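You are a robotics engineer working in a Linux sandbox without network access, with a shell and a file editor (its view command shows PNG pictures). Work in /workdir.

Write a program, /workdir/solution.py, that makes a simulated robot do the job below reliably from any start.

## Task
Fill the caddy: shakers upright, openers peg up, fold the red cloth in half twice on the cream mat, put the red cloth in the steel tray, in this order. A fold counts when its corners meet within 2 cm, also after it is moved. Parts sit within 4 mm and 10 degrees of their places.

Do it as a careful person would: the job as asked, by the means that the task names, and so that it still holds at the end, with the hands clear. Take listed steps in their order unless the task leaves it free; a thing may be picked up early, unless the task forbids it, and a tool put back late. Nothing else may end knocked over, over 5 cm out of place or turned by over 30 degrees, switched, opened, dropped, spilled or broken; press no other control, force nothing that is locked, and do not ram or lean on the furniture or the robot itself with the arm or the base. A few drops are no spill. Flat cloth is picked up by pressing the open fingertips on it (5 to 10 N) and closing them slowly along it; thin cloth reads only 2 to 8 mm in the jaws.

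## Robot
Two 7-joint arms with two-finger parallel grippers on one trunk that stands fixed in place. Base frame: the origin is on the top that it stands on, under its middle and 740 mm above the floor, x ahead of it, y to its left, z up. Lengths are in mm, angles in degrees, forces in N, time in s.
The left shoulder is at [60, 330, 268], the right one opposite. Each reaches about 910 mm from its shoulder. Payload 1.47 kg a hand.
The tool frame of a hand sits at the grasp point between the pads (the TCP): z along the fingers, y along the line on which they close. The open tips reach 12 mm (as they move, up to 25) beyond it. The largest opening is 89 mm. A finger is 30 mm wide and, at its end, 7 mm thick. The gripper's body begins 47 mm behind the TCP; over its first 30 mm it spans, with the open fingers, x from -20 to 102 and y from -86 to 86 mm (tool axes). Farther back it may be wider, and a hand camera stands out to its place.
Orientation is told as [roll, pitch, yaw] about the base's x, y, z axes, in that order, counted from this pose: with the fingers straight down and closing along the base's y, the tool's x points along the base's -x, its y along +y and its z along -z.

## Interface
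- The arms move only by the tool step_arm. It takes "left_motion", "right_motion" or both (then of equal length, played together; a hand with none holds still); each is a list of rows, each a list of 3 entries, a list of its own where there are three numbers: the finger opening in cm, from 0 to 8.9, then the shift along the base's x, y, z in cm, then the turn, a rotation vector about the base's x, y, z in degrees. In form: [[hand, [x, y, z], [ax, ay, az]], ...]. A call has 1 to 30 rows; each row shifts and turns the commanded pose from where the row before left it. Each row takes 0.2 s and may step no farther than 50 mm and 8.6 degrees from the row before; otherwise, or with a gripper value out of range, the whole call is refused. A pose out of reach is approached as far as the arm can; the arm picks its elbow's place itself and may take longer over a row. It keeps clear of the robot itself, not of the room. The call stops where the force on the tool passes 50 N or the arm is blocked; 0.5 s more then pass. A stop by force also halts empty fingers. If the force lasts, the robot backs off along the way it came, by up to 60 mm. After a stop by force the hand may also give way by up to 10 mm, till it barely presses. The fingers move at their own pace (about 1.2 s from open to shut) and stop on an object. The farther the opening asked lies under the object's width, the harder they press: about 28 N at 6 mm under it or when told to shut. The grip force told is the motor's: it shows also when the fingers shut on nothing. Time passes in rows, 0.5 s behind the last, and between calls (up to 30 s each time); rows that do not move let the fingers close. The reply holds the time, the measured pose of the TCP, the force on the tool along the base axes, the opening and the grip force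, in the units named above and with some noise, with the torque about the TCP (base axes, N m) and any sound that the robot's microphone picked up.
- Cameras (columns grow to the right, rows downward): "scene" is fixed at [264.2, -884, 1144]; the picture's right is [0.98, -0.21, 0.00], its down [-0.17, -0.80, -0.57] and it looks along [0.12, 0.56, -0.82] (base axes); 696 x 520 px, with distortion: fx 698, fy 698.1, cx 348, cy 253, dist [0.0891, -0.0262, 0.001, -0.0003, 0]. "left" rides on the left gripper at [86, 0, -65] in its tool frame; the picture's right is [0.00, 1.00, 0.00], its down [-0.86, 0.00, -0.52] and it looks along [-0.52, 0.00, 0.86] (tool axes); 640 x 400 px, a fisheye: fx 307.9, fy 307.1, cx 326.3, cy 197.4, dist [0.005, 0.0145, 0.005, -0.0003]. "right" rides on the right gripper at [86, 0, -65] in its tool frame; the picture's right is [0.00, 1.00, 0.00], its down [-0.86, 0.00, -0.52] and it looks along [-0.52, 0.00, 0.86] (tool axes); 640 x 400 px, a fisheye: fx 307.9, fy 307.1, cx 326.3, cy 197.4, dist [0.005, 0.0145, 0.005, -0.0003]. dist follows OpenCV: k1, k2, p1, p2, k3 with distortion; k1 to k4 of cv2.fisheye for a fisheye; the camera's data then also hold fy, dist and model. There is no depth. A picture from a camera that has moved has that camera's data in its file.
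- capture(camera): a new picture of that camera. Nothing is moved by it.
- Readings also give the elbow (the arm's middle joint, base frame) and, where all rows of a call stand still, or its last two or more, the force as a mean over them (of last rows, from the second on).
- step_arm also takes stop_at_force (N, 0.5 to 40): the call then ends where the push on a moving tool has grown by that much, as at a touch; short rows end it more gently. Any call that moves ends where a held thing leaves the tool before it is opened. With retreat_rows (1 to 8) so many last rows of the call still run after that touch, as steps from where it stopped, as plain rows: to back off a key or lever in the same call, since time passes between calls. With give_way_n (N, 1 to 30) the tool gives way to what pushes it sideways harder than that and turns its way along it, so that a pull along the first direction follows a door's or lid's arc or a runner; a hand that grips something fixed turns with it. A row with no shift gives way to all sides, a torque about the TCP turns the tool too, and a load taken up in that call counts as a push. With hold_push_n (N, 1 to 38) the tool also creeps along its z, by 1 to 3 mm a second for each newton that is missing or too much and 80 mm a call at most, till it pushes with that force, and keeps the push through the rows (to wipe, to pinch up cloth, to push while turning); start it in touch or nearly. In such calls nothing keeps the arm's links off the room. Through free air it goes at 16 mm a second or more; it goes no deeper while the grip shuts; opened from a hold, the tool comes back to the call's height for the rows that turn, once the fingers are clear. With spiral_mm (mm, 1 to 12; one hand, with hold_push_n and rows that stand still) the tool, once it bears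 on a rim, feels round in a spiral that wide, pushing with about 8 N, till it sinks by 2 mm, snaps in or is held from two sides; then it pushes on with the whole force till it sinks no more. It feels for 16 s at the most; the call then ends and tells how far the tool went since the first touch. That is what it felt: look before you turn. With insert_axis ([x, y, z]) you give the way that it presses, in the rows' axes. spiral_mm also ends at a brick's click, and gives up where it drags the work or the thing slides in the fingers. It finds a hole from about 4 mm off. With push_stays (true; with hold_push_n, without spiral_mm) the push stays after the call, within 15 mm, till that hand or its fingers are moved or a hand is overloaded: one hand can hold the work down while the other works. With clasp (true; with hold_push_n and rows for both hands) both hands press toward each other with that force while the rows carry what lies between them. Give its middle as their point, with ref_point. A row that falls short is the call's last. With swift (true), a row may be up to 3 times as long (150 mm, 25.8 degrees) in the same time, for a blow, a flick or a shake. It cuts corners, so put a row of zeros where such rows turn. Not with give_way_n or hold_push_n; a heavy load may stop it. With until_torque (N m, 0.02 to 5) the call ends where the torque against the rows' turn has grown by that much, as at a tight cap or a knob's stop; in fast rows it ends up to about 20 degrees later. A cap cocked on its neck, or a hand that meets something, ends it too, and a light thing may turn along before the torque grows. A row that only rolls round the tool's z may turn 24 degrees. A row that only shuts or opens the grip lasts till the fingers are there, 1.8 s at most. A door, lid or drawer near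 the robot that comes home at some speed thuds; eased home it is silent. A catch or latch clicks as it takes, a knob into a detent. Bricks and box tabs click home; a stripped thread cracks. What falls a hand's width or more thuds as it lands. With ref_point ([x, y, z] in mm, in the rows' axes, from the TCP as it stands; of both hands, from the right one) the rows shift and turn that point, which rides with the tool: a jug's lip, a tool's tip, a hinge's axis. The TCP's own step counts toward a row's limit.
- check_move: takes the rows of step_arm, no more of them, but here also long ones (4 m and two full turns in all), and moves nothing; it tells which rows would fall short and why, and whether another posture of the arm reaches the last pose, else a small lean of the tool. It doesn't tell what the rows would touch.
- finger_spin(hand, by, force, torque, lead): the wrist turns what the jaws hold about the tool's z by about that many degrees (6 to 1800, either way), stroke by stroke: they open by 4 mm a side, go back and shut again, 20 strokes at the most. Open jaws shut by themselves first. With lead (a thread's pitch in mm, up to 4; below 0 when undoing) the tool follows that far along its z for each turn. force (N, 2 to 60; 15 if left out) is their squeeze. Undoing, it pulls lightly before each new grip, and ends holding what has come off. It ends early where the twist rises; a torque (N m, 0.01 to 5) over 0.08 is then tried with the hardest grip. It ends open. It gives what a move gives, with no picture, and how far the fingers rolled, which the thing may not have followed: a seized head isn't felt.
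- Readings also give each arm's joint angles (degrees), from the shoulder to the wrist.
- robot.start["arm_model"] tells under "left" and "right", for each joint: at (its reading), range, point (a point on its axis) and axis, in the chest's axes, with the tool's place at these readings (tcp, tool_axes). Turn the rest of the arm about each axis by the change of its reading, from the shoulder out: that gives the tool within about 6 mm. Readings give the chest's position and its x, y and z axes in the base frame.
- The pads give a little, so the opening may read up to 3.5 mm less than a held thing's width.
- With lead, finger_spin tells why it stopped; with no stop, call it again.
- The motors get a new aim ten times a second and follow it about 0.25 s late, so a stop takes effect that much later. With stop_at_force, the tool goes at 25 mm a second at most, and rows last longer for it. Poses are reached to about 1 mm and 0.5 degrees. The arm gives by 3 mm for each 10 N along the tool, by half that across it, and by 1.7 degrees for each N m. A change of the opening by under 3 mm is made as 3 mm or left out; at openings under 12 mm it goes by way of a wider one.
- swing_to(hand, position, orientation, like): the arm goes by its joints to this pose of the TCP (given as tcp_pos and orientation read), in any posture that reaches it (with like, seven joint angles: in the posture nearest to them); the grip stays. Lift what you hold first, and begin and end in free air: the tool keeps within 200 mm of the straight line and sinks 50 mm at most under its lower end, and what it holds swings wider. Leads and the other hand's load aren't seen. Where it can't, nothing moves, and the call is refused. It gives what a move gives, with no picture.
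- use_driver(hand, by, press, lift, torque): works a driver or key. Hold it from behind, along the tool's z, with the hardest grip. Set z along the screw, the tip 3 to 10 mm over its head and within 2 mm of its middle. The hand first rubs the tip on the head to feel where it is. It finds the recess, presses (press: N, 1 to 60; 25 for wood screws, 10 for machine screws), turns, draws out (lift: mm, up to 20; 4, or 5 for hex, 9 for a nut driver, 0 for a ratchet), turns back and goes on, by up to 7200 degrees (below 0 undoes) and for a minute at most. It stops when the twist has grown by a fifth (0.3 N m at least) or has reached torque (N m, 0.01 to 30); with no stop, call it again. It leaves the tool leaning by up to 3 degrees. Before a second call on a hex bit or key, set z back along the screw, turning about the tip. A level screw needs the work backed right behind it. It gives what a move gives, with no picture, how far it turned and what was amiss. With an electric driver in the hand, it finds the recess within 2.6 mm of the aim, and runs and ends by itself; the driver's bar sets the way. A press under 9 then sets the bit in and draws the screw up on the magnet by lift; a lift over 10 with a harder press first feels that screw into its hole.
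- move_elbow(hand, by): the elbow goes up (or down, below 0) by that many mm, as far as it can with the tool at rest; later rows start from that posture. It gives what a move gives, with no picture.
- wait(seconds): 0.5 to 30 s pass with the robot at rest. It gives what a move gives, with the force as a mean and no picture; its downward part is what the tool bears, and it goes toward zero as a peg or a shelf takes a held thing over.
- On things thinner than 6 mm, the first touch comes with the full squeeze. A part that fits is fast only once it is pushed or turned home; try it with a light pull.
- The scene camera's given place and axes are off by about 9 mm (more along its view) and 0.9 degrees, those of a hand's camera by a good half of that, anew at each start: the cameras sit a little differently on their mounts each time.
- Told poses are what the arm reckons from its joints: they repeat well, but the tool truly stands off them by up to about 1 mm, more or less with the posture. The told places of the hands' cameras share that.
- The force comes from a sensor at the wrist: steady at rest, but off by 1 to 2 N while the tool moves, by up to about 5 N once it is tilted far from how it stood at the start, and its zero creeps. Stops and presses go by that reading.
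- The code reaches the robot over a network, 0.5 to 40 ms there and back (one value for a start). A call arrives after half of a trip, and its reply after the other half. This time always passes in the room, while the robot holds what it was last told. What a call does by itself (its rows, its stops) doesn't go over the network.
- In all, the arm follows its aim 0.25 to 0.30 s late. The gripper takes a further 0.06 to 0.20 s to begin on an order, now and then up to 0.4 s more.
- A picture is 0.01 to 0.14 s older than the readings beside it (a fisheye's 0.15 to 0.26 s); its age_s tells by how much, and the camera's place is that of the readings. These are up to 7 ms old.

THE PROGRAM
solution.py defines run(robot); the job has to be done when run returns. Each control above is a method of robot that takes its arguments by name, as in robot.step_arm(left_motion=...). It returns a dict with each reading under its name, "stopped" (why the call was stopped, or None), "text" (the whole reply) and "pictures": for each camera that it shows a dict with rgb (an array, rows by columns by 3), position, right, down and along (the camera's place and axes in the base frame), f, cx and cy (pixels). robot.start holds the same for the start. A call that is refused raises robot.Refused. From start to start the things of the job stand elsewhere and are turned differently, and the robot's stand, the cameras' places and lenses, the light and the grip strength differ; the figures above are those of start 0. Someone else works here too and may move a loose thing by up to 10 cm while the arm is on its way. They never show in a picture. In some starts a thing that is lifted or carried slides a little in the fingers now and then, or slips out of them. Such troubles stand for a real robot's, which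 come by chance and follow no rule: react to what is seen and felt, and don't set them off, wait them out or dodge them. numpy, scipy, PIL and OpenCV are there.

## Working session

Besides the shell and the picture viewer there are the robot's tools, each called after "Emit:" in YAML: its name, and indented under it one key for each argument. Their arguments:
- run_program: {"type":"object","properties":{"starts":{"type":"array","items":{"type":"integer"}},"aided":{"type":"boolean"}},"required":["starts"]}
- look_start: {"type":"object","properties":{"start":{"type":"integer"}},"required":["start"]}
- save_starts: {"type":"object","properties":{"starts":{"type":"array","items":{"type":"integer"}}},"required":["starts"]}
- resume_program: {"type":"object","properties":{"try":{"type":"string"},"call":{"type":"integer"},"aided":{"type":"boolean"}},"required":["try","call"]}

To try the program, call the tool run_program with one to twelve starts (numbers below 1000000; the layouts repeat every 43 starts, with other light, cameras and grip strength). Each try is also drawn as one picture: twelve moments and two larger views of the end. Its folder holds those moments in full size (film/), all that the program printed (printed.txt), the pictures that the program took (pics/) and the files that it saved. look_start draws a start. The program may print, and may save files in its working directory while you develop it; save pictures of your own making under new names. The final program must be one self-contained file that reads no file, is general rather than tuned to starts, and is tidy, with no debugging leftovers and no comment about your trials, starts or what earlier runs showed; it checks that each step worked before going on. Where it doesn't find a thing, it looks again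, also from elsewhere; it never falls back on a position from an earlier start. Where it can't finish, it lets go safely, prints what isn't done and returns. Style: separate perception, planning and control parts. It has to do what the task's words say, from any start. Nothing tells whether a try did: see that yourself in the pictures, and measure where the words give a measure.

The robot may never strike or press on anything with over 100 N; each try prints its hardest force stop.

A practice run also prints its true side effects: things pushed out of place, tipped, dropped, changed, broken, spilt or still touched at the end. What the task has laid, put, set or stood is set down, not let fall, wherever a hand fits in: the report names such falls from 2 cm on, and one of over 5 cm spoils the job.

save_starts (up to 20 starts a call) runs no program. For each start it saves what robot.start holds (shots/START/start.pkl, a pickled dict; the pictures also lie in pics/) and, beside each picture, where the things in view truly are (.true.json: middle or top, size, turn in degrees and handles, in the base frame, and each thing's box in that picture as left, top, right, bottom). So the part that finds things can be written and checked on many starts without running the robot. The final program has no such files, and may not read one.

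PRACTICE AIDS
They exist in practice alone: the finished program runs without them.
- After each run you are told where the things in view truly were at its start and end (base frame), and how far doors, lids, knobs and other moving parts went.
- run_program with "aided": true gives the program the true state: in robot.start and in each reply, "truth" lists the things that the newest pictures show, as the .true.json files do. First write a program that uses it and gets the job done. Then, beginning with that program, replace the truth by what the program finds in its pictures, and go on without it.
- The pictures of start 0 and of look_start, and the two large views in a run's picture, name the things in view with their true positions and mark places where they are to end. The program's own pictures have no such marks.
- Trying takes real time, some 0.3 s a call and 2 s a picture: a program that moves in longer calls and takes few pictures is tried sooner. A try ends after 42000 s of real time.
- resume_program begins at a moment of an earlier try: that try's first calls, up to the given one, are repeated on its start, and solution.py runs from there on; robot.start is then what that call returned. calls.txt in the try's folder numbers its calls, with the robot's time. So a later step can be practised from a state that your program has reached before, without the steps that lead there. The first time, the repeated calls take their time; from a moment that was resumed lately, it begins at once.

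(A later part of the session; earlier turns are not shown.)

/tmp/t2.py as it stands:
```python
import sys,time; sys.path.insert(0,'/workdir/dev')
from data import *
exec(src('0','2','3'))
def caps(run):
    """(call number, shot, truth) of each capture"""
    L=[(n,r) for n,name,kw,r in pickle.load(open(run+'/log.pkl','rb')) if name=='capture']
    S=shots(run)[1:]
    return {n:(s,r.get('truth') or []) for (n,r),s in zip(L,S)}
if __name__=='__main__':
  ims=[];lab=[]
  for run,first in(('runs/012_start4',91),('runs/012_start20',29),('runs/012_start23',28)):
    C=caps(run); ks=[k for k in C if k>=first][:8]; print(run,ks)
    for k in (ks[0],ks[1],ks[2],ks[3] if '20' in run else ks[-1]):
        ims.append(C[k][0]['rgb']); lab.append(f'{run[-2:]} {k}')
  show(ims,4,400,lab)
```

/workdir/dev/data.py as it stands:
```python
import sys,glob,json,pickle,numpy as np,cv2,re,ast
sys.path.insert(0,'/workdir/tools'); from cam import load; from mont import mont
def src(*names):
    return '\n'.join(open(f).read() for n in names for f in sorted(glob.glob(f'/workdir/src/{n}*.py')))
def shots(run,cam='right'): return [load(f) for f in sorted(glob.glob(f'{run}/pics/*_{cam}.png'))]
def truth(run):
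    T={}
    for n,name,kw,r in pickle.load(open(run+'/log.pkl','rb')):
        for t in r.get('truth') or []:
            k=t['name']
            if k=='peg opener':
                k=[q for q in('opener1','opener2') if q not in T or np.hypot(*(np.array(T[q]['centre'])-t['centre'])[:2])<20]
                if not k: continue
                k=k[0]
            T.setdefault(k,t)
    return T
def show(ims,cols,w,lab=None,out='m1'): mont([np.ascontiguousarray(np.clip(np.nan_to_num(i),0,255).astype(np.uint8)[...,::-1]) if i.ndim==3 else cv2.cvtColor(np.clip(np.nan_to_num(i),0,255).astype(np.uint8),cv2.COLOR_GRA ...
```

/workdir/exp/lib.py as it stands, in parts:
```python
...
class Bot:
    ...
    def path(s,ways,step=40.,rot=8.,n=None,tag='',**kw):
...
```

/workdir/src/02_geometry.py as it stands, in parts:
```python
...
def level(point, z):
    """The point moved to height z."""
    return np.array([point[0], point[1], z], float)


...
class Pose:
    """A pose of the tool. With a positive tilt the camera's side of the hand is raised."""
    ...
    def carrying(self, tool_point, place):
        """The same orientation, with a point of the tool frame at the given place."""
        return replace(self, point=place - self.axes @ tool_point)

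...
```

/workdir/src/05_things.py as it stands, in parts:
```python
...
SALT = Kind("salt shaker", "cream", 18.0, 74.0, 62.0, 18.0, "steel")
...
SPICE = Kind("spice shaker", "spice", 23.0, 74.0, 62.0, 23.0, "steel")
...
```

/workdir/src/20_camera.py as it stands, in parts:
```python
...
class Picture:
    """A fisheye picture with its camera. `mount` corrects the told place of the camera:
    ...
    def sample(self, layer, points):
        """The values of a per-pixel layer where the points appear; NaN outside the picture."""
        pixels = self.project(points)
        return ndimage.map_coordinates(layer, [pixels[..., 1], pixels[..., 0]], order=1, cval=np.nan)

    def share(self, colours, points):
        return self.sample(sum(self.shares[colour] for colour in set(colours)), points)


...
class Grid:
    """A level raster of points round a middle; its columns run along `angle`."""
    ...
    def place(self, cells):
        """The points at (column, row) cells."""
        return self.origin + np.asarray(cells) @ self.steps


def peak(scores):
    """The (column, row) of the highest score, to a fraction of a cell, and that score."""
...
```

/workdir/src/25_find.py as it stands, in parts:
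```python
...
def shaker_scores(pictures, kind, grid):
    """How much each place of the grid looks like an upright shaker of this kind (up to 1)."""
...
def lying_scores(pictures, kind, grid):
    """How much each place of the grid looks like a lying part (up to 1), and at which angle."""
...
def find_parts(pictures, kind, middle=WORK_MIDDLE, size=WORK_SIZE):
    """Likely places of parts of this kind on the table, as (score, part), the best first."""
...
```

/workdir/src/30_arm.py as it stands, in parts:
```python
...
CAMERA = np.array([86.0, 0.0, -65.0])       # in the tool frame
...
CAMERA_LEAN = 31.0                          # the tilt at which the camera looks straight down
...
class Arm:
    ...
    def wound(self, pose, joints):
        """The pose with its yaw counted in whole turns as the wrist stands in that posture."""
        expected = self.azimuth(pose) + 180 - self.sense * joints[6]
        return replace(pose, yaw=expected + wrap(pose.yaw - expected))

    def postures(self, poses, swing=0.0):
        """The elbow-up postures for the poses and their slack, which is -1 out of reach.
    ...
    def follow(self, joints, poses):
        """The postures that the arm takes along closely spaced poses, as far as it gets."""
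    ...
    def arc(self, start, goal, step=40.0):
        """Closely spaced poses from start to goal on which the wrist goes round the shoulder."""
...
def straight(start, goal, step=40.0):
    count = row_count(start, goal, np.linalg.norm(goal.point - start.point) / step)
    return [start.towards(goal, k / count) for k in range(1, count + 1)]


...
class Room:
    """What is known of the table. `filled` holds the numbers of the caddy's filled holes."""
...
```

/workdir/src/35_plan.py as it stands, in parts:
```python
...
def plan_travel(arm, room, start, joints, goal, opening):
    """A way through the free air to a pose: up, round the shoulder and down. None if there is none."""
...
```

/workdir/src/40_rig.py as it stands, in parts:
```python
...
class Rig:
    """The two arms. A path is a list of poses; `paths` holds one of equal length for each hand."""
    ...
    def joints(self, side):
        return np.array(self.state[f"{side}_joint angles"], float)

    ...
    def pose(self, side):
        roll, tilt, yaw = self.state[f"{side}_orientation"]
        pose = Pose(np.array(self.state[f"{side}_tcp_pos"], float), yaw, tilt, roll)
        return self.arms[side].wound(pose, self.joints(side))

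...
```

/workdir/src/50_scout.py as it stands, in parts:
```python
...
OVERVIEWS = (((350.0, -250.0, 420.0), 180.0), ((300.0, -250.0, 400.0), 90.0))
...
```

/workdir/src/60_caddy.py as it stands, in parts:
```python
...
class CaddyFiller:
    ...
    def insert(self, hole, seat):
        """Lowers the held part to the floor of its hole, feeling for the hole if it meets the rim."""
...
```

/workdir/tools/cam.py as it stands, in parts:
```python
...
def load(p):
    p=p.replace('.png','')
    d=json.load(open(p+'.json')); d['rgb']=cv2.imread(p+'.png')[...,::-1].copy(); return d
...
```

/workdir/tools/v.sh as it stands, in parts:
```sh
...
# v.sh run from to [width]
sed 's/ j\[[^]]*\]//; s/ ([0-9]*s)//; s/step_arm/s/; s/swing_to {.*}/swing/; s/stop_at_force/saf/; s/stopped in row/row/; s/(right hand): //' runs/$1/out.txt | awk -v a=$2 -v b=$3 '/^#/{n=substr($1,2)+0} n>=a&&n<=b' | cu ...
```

View /workdir/view/m1.png

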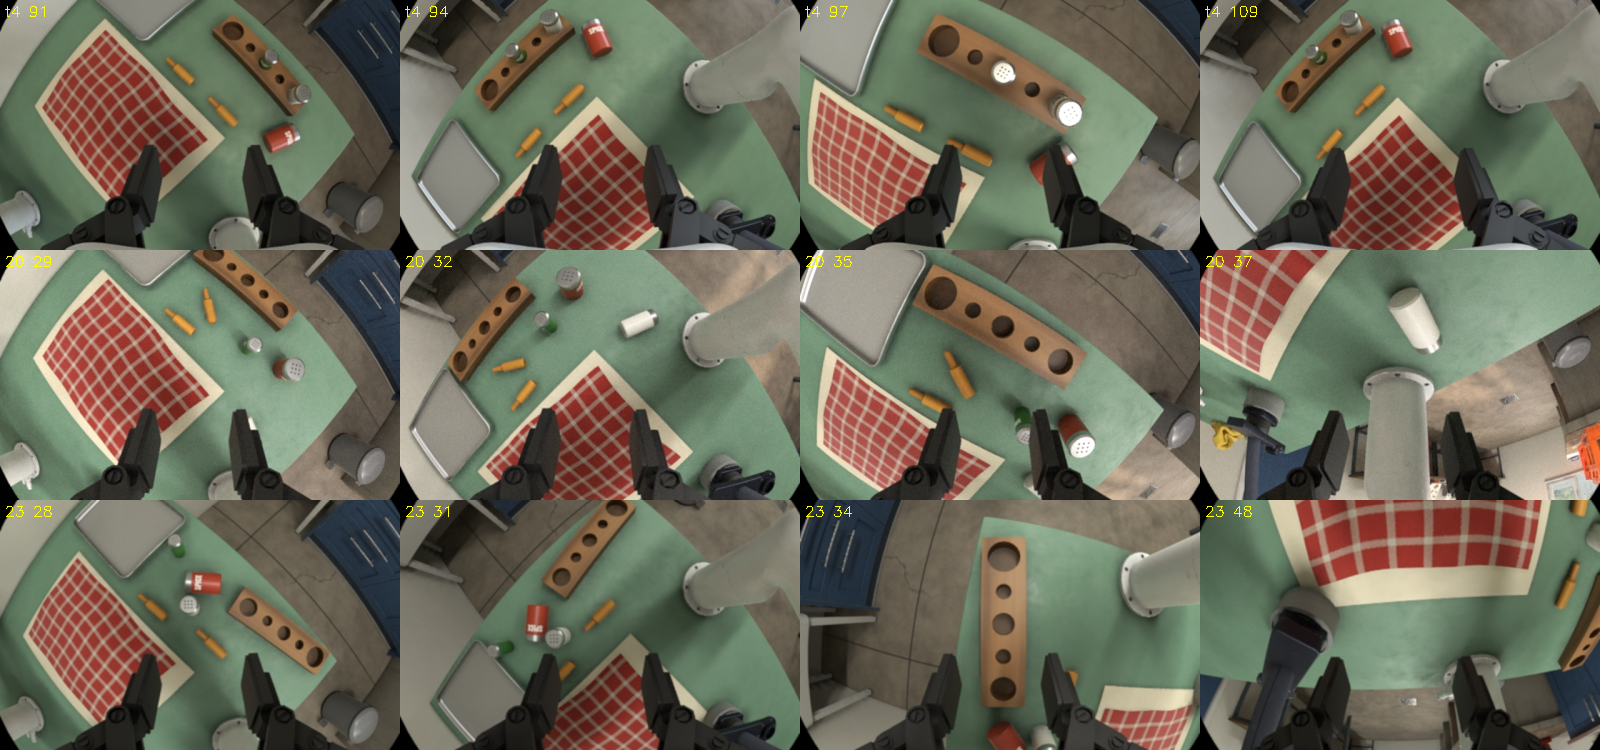

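```bash
cd /workdir; cat > /tmp/t3.py <<'E'
exec(open('/tmp/t2.py').read().split("if __name__")[0])
ims=[];lab=[]
for run,ks,kind in(('runs/012_start4',(91,94,97),SPICE),('runs/012_start20',(29,32,35),SALT),('runs/012_start23',(28,31,34),SPICE)):
    C=caps(run); mount,table=pickle.load(open(run+'/mount.pkl','rb')); P=[Picture(C[k][0],mount,table) for k in ks]
    t=[t for k in ks for t in C[k][1] if t['name']==kind.name][0]; print(t)
    g=Grid(level(t['centre'],0),(200,200),2.5)
    ly,an=lying_scores(P,kind,g); st=shaker_scores(P,kind,g)
    c,s=peak(ly); print('lying',g.place(c),s,an[int(round(c[1])),int(round(c[0]))]); c,s=peak(st); print('stand',g.place(c),s)
    print([(round(s,2),p.foot.round(),p.upright) for s,p in find_parts(P,kind)])
    g=Grid(level(t['centre'],kind.radius),(160,160),.5)
    for p in P[:2]:
        ims.append(np.dstack([p.sample(p.shot['rgb'][...,i].astype(float),g.points) for i in range(3)])); ims.append(255*np.dstack([p.share([c],g.points) for c in(kind.colour,'steel','table')])); lab+=['','']
show(ims,4,320,lab)
E
python3 /tmp/t3.py
```

```text
{'name': 'spice shaker', 'centre': [314.0, -424.0, 23.0], 'size': [46.0, 46.0, 74.0], 'yaw': -159.0, 'tilt': 90, 'foot_top_z': [-3.0, 50.0]}
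lying [ 316.40621289 -419.95962398    0.        ] 0.4246223568916321 280
stand [ 322.6733345  -429.22039325    0.        ] 0.4548550649362088
[(0.46, array([ 174., -137.,    0.]), np.True_), (0.46, array([ 323., -429.,    0.]), np.True_)]
{'name': 'salt shaker', 'centre': [221.0, -355.0, 18.0], 'size': [36.0, 36.0, 74.0], 'yaw': -64.0, 'tilt': 90, 'foot_top_z': [-6.0, 42.0]}
lying [ 231.61913062 -350.25802029    0.        ] 0.5109475255012512 210
stand [ 246.31024206 -334.70284334    0.        ] 0.6577392022017499
[(0.66, array([ 246., -334.,    0.]), np.True_), (0.48, array([ 151., -548.,    0.]), np.True_), (0.46, array([169.,  -9.,   0.]), np.True_), (0.45, array([50., 24., 18.]), np.False_)]
{'name': 'spice shaker', 'centre': [437.0, -251.0, 23.0], 'size': [46.0, 46.0, 74.0], 'yaw': -5.0, 'tilt': 90, 'foot_top_z': [-4.0, 50.0]}
lying [ 437.92743464 -248.21802562    0.        ] 0.5220845937728882 90
stand [ 432.54746318 -234.01488181    0.        ] 0.38661909864193933
[(0.42, array([ 438., -285.,   23.]), np.False_)]
```

View /workdir/view/m1.png

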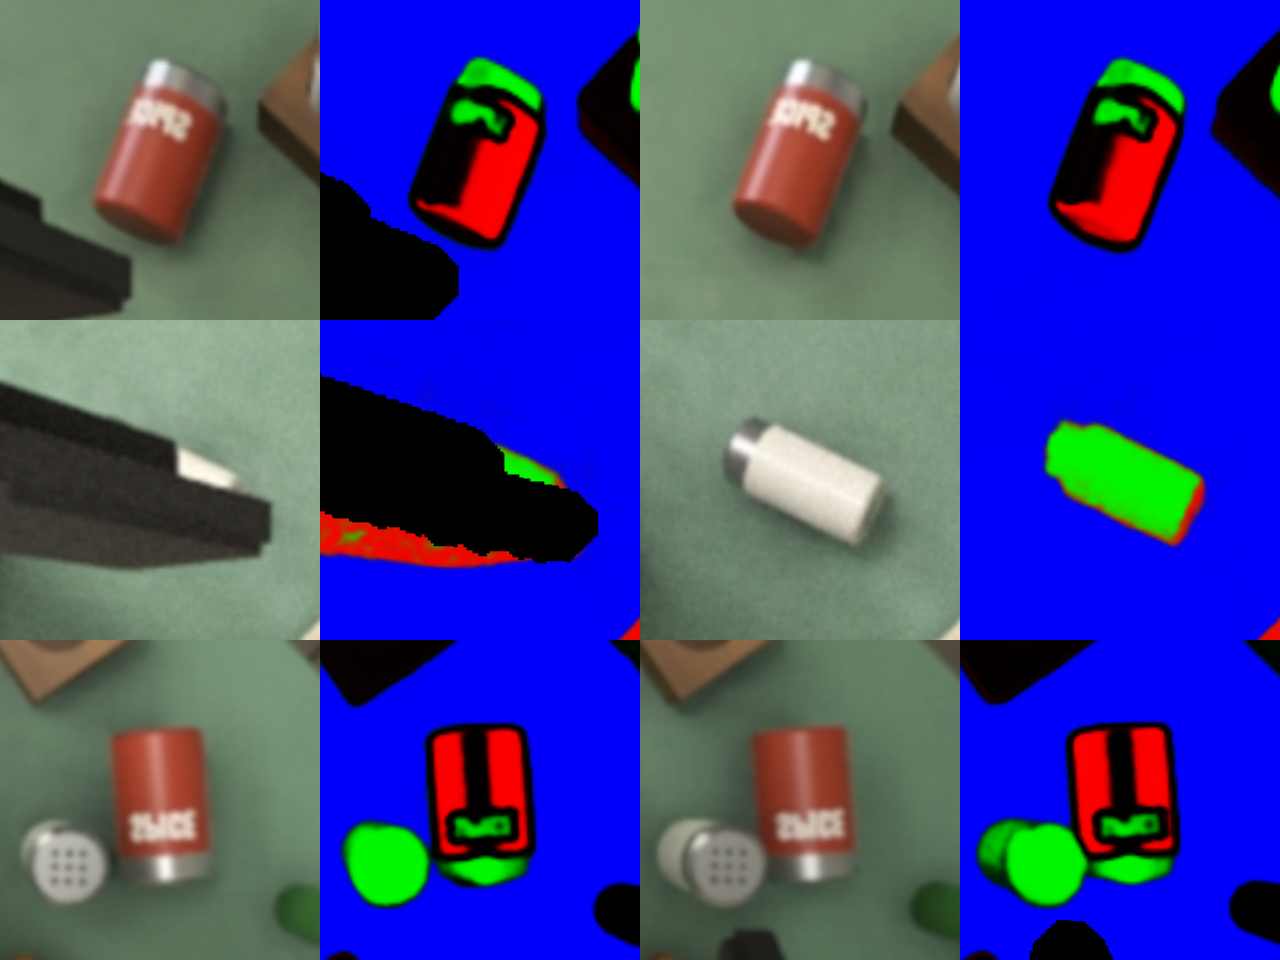

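```bash
cd /workdir; for s in 10 30 34; do echo == $s; grep -B7 -A4 "! rim" runs/012_start$s/out.txt | sed 's/ j\[[^]]*\]//; s/ ([0-9]*s)//; s/step_arm/s/; s/stop_at_force/saf/' | cut -c1-330 | grep -v capture; done
```

```text
== 10
#79 [161.8] s6 {'saf': 9.0} r p[400.3, -299.4, 31.4] o[0.2, -25.0, -130.7] F[-0.3, 0.4, 0.1] w28.3 g0.1
#80 [163.4] s1  r p[400.3, -299.5, 31.3] o[0.2, -25.0, -130.7] F[-0.3, 0.6, 0.4] w18.0 g16.7
#81 [169.2] s25  r p[469.0, -293.2, 158.3] o[0.1, 65.0, 141.1] F[0.0, 0.4, 0.0] w18.0 g16.5
  caddy [ 515.3 -388.8   32. ] 50.9 share 0.94 shift [-1.6 -0.8  0. ]
#83 [171.9] s10  r p[466.8, -414.2, 95.0] o[0.1, 65.0, 141.1] F[0.0, 0.2, 0.0] w18.0 g16.4
#84 [173.9] s14 {'saf': 4.0} r p[468.4, -414.4, 80.6] o[0.1, 65.0, 140.6] F[-0.3, 0.0, 0.0] w18.0 g16.0 STOP stopped in row 7 (right hand): the force on the tool changed by as much as 
! rim 1 [ 1.1 -0.2 23. ]
#85 [192.4] s2 {'hold_push_n': 8.0, 'spiral_mm': 4.0, 'insert_axis': [0.0, 0.0, -1.0]} r p[466.9, -414.1, 55.6] o[0.3, 65.9, 139.5] F[-1.4, -2.6, 10.6] w18.0 g16.7 NOTE ['the right tool went since the first touch: [-1.4, 0.0, -0.5]']
  inserted 1 [-0.4  0.1 -2. ]
#86 [193.2] s1  r p[466.5, -414.2, 55.7] o[-0.3, 65.8, 140.3] F[0.2, -2.2, 8.3] w18.0 g16.8
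#87 [194.8] s1  r p[466.1, -414.3, 55.8] o[-0.3, 65.8, 140.3] F[-0.1, 0.1, -0.1] w29.3 g0.1
== 30
#74 [153.7] s7 {'saf': 9.0} r p[281.9, -240.9, 30.6] o[-0.1, -24.9, -176.2] F[0.2, 0.1, 0.1] w29.2 g0.1
#75 [155.7] s1  r p[281.9, -240.9, 30.5] o[-0.1, -24.9, -176.2] F[0.1, 0.1, 0.3] w18.0 g19.2
#76 [161.6] s26  r p[448.8, -215.1, 157.7] o[0.1, 65.0, 91.2] F[0.7, -0.4, 0.1] w18.0 g19.5
  caddy [ 345.  -317.2   32. ] 1.2 share 0.85 shift [ 0.2 -1.1  0. ]
#78 [164.2] s9  r p[388.3, -296.0, 96.1] o[0.1, 65.0, 91.1] F[1.1, -0.2, 0.2] w18.0 g19.4
#79 [166.1] s14 {'saf': 4.0} r p[388.3, -295.8, 81.9] o[0.1, 65.1, 91.2] F[1.0, -0.1, 0.7] w18.0 g19.5 STOP stopped in row 7 (right hand): the force on the tool changed by as much as 
! rim 3 [-0.3  0.1 23.9]
#80 [181.9] s2 {'hold_push_n': 8.0, 'spiral_mm': 4.0, 'insert_axis': [0.0, 0.0, -1.0]} r p[389.7, -289.9, 53.5] o[6.0, 71.4, 97.3] F[0.7, 0.2, 1.5] w18.0 g19.0 STOP stopped in row 2 (right hand): it sank and bears again, or is held from two NOTE ['the right tool went since the first touch: [1.1, 5.1, -27.9]']
  inserted 3 [ 1.1  6.  -4.5]
#81 [182.7] s1  r p[389.7, -290.4, 54.8] o[5.9, 71.4, 97.2] F[1.2, -0.3, -0.3] w18.0 g19.0
#82 [183.7] s1  r p[389.7, -290.4, 54.8] o[5.9, 71.4, 97.2] F[0.8, 0.0, 0.2] w29.2 g0.1
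== 34
#63 [131.0] s6 {'saf': 9.0} r p[424.1, -179.5, 31.4] o[0.1, -24.9, -136.3] F[-1.1, -0.3, 0.7] w29.7 g0.1
#64 [132.7] s1  r p[424.1, -179.6, 31.5] o[0.1, -24.9, -136.3] F[-1.2, 0.0, 0.7] w18.0 g16.1
#65 [138.9] s28  r p[488.2, -460.0, 156.4] o[0.0, 65.0, -33.1] F[1.5, -2.7, -2.8] w18.0 g17.0
  caddy [ 395.2 -433.5   32. ] 236.6 share 0.63 shift [ 0.5 -1.2  0. ]
#67 [141.5] s9  r p[389.8, -482.5, 95.2] o[0.0, 65.0, -33.1] F[1.3, -2.6, -2.7] w18.0 g16.9
#68 [143.6] s14 {'saf': 4.0} r p[389.1, -481.4, 78.2] o[0.0, 65.0, -33.2] F[1.1, -2.4, -2.8] w18.0 g16.7 STOP stopped in row 8 (right hand): the force on the tool changed by as much as 
! rim 3 [ 0.1  0.5 21.1]
#69 [162.5] s2 {'hold_push_n': 8.0, 'spiral_mm': 4.0, 'insert_axis': [0.0, 0.0, -1.0]} r p[388.6, -482.8, 56.0] o[0.1, 65.0, -33.7] F[2.6, -0.4, 3.1] w18.0 g16.6 NOTE ['the right tool went since the first touch: [0.0, -1.1, 0.1]']
  inserted 3 [-0.4 -0.9 -1.1]
#70 [163.2] s1  r p[388.1, -483.7, 56.3] o[0.1, 65.1, -32.7] F[2.1, -1.0, 1.1] w18.0 g16.1
#71 [164.8] s1  r p[388.0, -483.7, 56.2] o[0.0, 65.0, -32.8] F[1.4, -2.5, -2.8] w29.1 g0.2
--
#77 [175.7] s6 {'saf': 9.0} r p[317.3, -282.6, 30.4] o[0.1, -24.9, -132.3] F[-0.8, -0.2, 0.7] w29.1 g0.2
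#78 [177.3] s1  r p[317.3, -282.6, 30.3] o[0.1, -24.9, -132.3] F[-1.2, -0.5, 0.7] w18.0 g16.9
#79 [183.4] s27  r p[459.6, -502.3, 157.9] o[-0.1, 65.1, -33.5] F[1.4, -2.7, -3.1] w18.0 g16.7
  caddy [ 391.6 -434.4   32. ] 236.0 share 0.72 shift [-3.2 -1.2  0. ]
#81 [185.9] s9  r p[435.9, -404.1, 95.2] o[-0.1, 64.8, -33.5] F[1.4, -2.6, -3.0] w18.0 g16.9
#82 [188.1] s14 {'saf': 4.0} r p[437.3, -404.0, 78.2] o[-0.2, 64.9, -33.5] F[1.4, -2.6, -3.0] w18.0 g16.8 STOP stopped in row 8 (right hand): the force on the tool changed by as much as 
! rim 1 [ 0.9  0.1 20.7]
#83 [206.8] s2 {'hold_push_n': 8.0, 'spiral_mm': 4.0, 'insert_axis': [0.0, 0.0, -1.0]} r p[437.2, -405.3, 56.0] o[0.4, 65.1, -34.0] F[3.6, -1.0, 4.5] w18.0 g16.0 NOTE ['the right tool went since the first touch: [0.7, -0.9, 0.0]']
  inserted 1 [ 0.8 -1.2 -1.5]
#84 [207.6] s1  r p[436.0, -406.1, 56.2] o[0.2, 65.2, -33.2] F[2.3, -1.9, 2.3] w18.0 g16.2
#85 [209.1] s1  r p[435.9, -406.0, 56.2] o[0.1, 65.2, -33.4] F[1.5, -2.7, -3.0] w29.1 g0.0
```

```bash
cd /workdir; for s in 5 22; do echo == $s; grep -B9 "no clear way" runs/012_start$s/out.txt | sed 's/ ([0-9]*s)//; s/step_arm/s/; s/stop_at_force/saf/' | cut -c1-190 | grep -v capture; done; echo == 31; grep -B5 "met something" runs/012_start31/out.txt | sed 's/ ([0-9]*s)//' | cut -c1-260; echo == 14; head -5 runs/012_start14/out.txt | cut -c1-200; python3 - <<'E'
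import pickle
d=pickle.load(open('/workdir/shots/14/start.pkl','rb')); print(d['right_tcp_pos'],d['right_orientation'],d['right_joint angles'],d['arm_model']['right']['range'])
E
```

```text
== 5
#64 [128.6] s4  r p[394.6, -224.9, 56.4] o[0.1, -24.9, -176.6] F[-0.3, -0.2, 0.4] w30.0 g0.0 j[8, 13, 6, 130, 4, 61, 9]
#65 [130.6] s7 {'saf': 9.0} r p[394.1, -225.1, 29.7] o[-0.2, -25.3, -176.6] F[-0.6, 0.3, -0.1] w30.0 g0.1 j[8, 17, 6, 131, 4, 57, 9]
#66 [132.3] s1  r p[394.1, -225.1, 29.7] o[-0.2, -25.2, -176.5] F[-0.5, 0.3, 0.0] w18.0 g16.7 j[8, 17, 6, 131, 4, 57, 9]
#67 [134.2] s6  r p[393.2, -225.0, 69.0] o[-0.2, -25.0, -177.1] F[-0.2, -0.1, -0.3] w18.0 g16.2 j[8, 11, 6, 130, 4, 63, 9]
#68 [138.1] s15 {'saf': 4.0} r p[394.1, -225.4, 30.1] o[0.1, -24.7, -176.6] F[-0.5, -0.1, 0.4] w18.0 g16.1 j[8, 17, 6, 131, 4, 57, 9] STOP stopped in row 15 (right hand): the force on the to
#69 [138.9] s1  r p[394.3, -225.2, 30.8] o[0.5, -24.8, -176.9] F[0.0, -0.1, -0.2] w18.0 g16.6 j[9, 17, 6, 131, 3, 57, 9]
#70 [140.1] s1  r p[394.3, -225.0, 30.8] o[0.5, -24.8, -176.9] F[-0.1, -0.1, 0.0] w29.1 g0.3 j[9, 17, 6, 131, 3, 57, 10]
#71 [141.1] s2  r p[404.8, -224.4, 53.9] o[0.1, -24.7, -176.1] F[-0.3, 0.0, -0.3] w29.1 g0.2 j[8, 15, 6, 128, 3, 61, 9]
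#72 [142.4] s4  r p[404.4, -224.9, 165.3] o[0.1, -24.6, -176.2] F[-0.3, 0.2, -0.2] w29.1 g0.0 j[8, 3, 6, 123, 4, 79, 9]
! Looking again, because there is no clear way for the opener.
== 22
#94 [188.6] s4  r p[261.7, -264.2, 55.8] o[0.1, -30.3, 176.8] F[0.1, 0.2, 0.4] w29.5 g0.0 j[-14, -5, 25, 155, 11, 60, 6]
#95 [190.3] s6 {'saf': 9.0} r p[262.5, -264.7, 30.5] o[-0.2, -29.6, 177.1] F[-0.1, 0.3, 0.4] w29.5 g0.1 j[-14, 0, 25, 156, 9, 54, 7]
#96 [192.2] s1  r p[262.5, -264.7, 30.5] o[-0.2, -29.6, 177.1] F[-0.2, 0.3, 0.3] w18.1 g16.5 j[-14, 0, 25, 156, 9, 54, 7]
#97 [194.3] s6  r p[262.2, -264.4, 69.6] o[0.2, -30.0, 176.3] F[-0.1, -0.2, 0.0] w18.1 g16.8 j[-13, -8, 25, 154, 12, 63, 6]
#98 [198.0] s15 {'saf': 4.0} r p[262.2, -264.2, 30.3] o[0.1, -30.0, 176.8] F[0.0, -0.2, 0.7] w18.1 g16.4 j[-13, 0, 25, 156, 9, 54, 8] STOP stopped in row 15 (right hand): the force on the to
#99 [198.7] s1  r p[262.1, -264.2, 31.3] o[0.1, -30.0, 176.9] F[0.0, -0.1, 0.4] w18.1 g16.8 j[-13, 0, 25, 156, 9, 54, 8]
#100 [199.9] s1  r p[262.1, -264.2, 31.3] o[0.1, -30.0, 176.9] F[-0.1, -0.1, 0.5] w29.3 g0.0 j[-13, 0, 25, 156, 9, 54, 8]
#101 [200.8] s2  r p[274.1, -264.7, 53.1] o[0.0, -30.1, 177.0] F[0.2, 0.4, -0.1] w29.3 g0.0 j[-14, -3, 24, 153, 9, 60, 7]
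#102 [202.2] s4  r p[274.2, -264.4, 164.9] o[-0.1, -30.1, 176.9] F[0.1, 0.0, 0.7] w29.3 g0.0 j[-12, -20, 21, 146, 12, 83, 4]
! Looking again, because there is no clear way for the opener.
== 31
#71 [157.6] swing_to {'hand': 'right', 'position': [336.7, -260.8, 163.9], 'orientation': [0.2, 19.8, -179.6], 'like': [38.41, -55.1, -25.0, 172.2, -38.6, 46.63, 43.86]} r p[336.4, -260.9, 163.8] o[0.2, 19.6, -179.7] F[-0.1, 0.0, -0.5] w29.1 g0.0 j[37, -54, -2
#72 capture right
  seen opener [ 303.4 -260.8   10. ] (array([ 302.6, -259.6,   10. ]), -0.8)
#73 [159.3] step_arm4  r p[336.2, -259.4, 55.1] o[0.2, 20.3, 179.4] F[-0.8, -0.4, -0.4] w29.1 g0.0 j[14, -19, -13, 176, -66, 5, 66]
#74 [160.8] step_arm6 {'stop_at_force': 9.0} r p[336.3, -260.5, 40.0] o[-0.1, 20.0, 179.3] F[-0.5, -0.4, -0.5] w29.1 g0.0 j[3, -11, -5, 171, -88, 0, 87] STOP stopped in row 5 (right hand): the force on the tool changed by as much as 
! Looking again, because the fingers met something on the way to the opener.
== 14
#1 [6.7] step_arm30  l p[280.3, 289.9, 330.0] o[-0.2, -0.4, 165.6] F[0.3, 0.2, -0.3] w88.9 g0.0 j[-30, -57, 22, 139, 18, 96, -30] (19s)
#2 [10.6] step_arm17  l p[280.1, 290.4, 330.2] o[0.1, 0.0, -59.9] F[-0.4, 0.0, 0.2] w88.9 g0.1 j[-74, -79, 33, 135, 36, 116, 71] (12s)
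Traceback (most recent call last):
  File "solution.py", line 1433, in run
    try: _run(SPY)
[549.6, -329.8, 257.4] [0.0, 0.0, 0.0] [-77.2, 28.8, 91.1, 107.3, -29.8, 75.4, -157.8] [[-175.0, 175.0], [-116.0, 118.0], [-175.0, 175.0], [-3.0, 181.0], [-175.0, 175.0], [-95.0, 178.0], [-175.0, 175.0]]
```

```bash
cd /workdir; ls shots | wc -l; cat > /tmp/t4.py <<'E'
import sys,time; sys.path.insert(0,'/workdir/dev')
from data import *
exec(src('0','2','3','4','5'))
import os
class R: pass
for s in sorted(map(int,os.listdir('shots'))):
    r=R(); r.start=pickle.load(open(f'shots/{s}/start.pkl','rb')); rig=Rig(r); arm=rig.arms['right']
    place,yaw=OVERVIEWS[0]; pose=Pose(np.zeros(3),yaw,CAMERA_LEAN).carrying(CAMERA,np.array(place)); (po,),_=arm.postures([pose]); goal=arm.wound(pose,po)
    st=rig.pose('right'); j=rig.joints('right'); way=plan_travel(arm,Room(),st,j,goal,89)
    full=straight(st,st)+arm.arc(st,goal); f=arm.follow(j,full)
    print(s,st.point.round(),round(st.yaw),round(goal.yaw),j.round().astype(int),'way' if way else 'NONE',len(f),len(full), '| L',rig.pose('left').point.round(),round(rig.pose('left').yaw),rig.joints('left').round().astype(int)[[2,6]]) if (not way or len(f)<len(full) or s<6) else None
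E
python3 /tmp/t4.py
```

```text
60
0 [ 420. -438.  350.] 0 180 [-61 -25  35 116  14  85 150] way 24 24 | L [460.  48. 225.] 0 [   8 -144]
1 [ 368. -357.  335.] 0 180 [-55 -43  34 128  22  89 151] way 24 24 | L [463.   8. 326.] 0 [  15 -140]
2 [ 402. -498.  306.] 0 180 [-69 -24  35 123  14  78 141] way 24 24 | L [463.  -3. 250.] 0 [  13 -139]
3 [ 433. -481.  307.] 0 180 [-72 -21  42 119  14  77 145] way 24 24 | L [490.  12. 348.] 0 [  21 -140]
4 [ 452. -391.  291.] 0 180 [-60 -23  43 122  16  75 157] way 24 24 | L [509.  17. 264.] 0 [  25 -141]
5 [ 364. -471.  332.] 0 180 [-55 -31  23 126  12  83 143] way 24 24 | L [386. -66. 308.] 0 [   6 -129]
14 [ 550. -330.  257.] 360 180 [ -77   29   91  107  -30   75 -158] NONE 19 24 | L [462.  33. 258.] 0 [  10 -143]
```

```bash
cd /workdir; cat > /tmp/t5.py <<'E'
exec(open('/tmp/t2.py').read().split("if __name__")[0])
ims=[];lab=[]
for run,ks,kind in(('runs/012_start20',(37,39,41),SALT),('runs/012_start4',(None,),SPICE)):
    C=caps(run); mount,table=pickle.load(open(run+'/mount.pkl','rb'))
    if ks==(None,): ks=[k for k in C if k>110][2:5]
    t=[t for k in C for t in C[k][1] if t['name']==kind.name][-1]
    g=Grid(level(t['centre'],kind.radius),(110,110),.25,t['yaw']+90)
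    for k in ks:
        p=Picture(C[k][0],mount,table)
        im=np.dstack([p.sample(p.shot['rgb'][...,i].astype(float),g.points) for i in range(3)]); im[::40,:,2]=255; im[:,::40,2]=255; ims.append(im); lab.append(str((p.position-t['centre']).round()))
show(ims,3,441,lab)
E
python3 /tmp/t5.py
```

```text
(no output)
```

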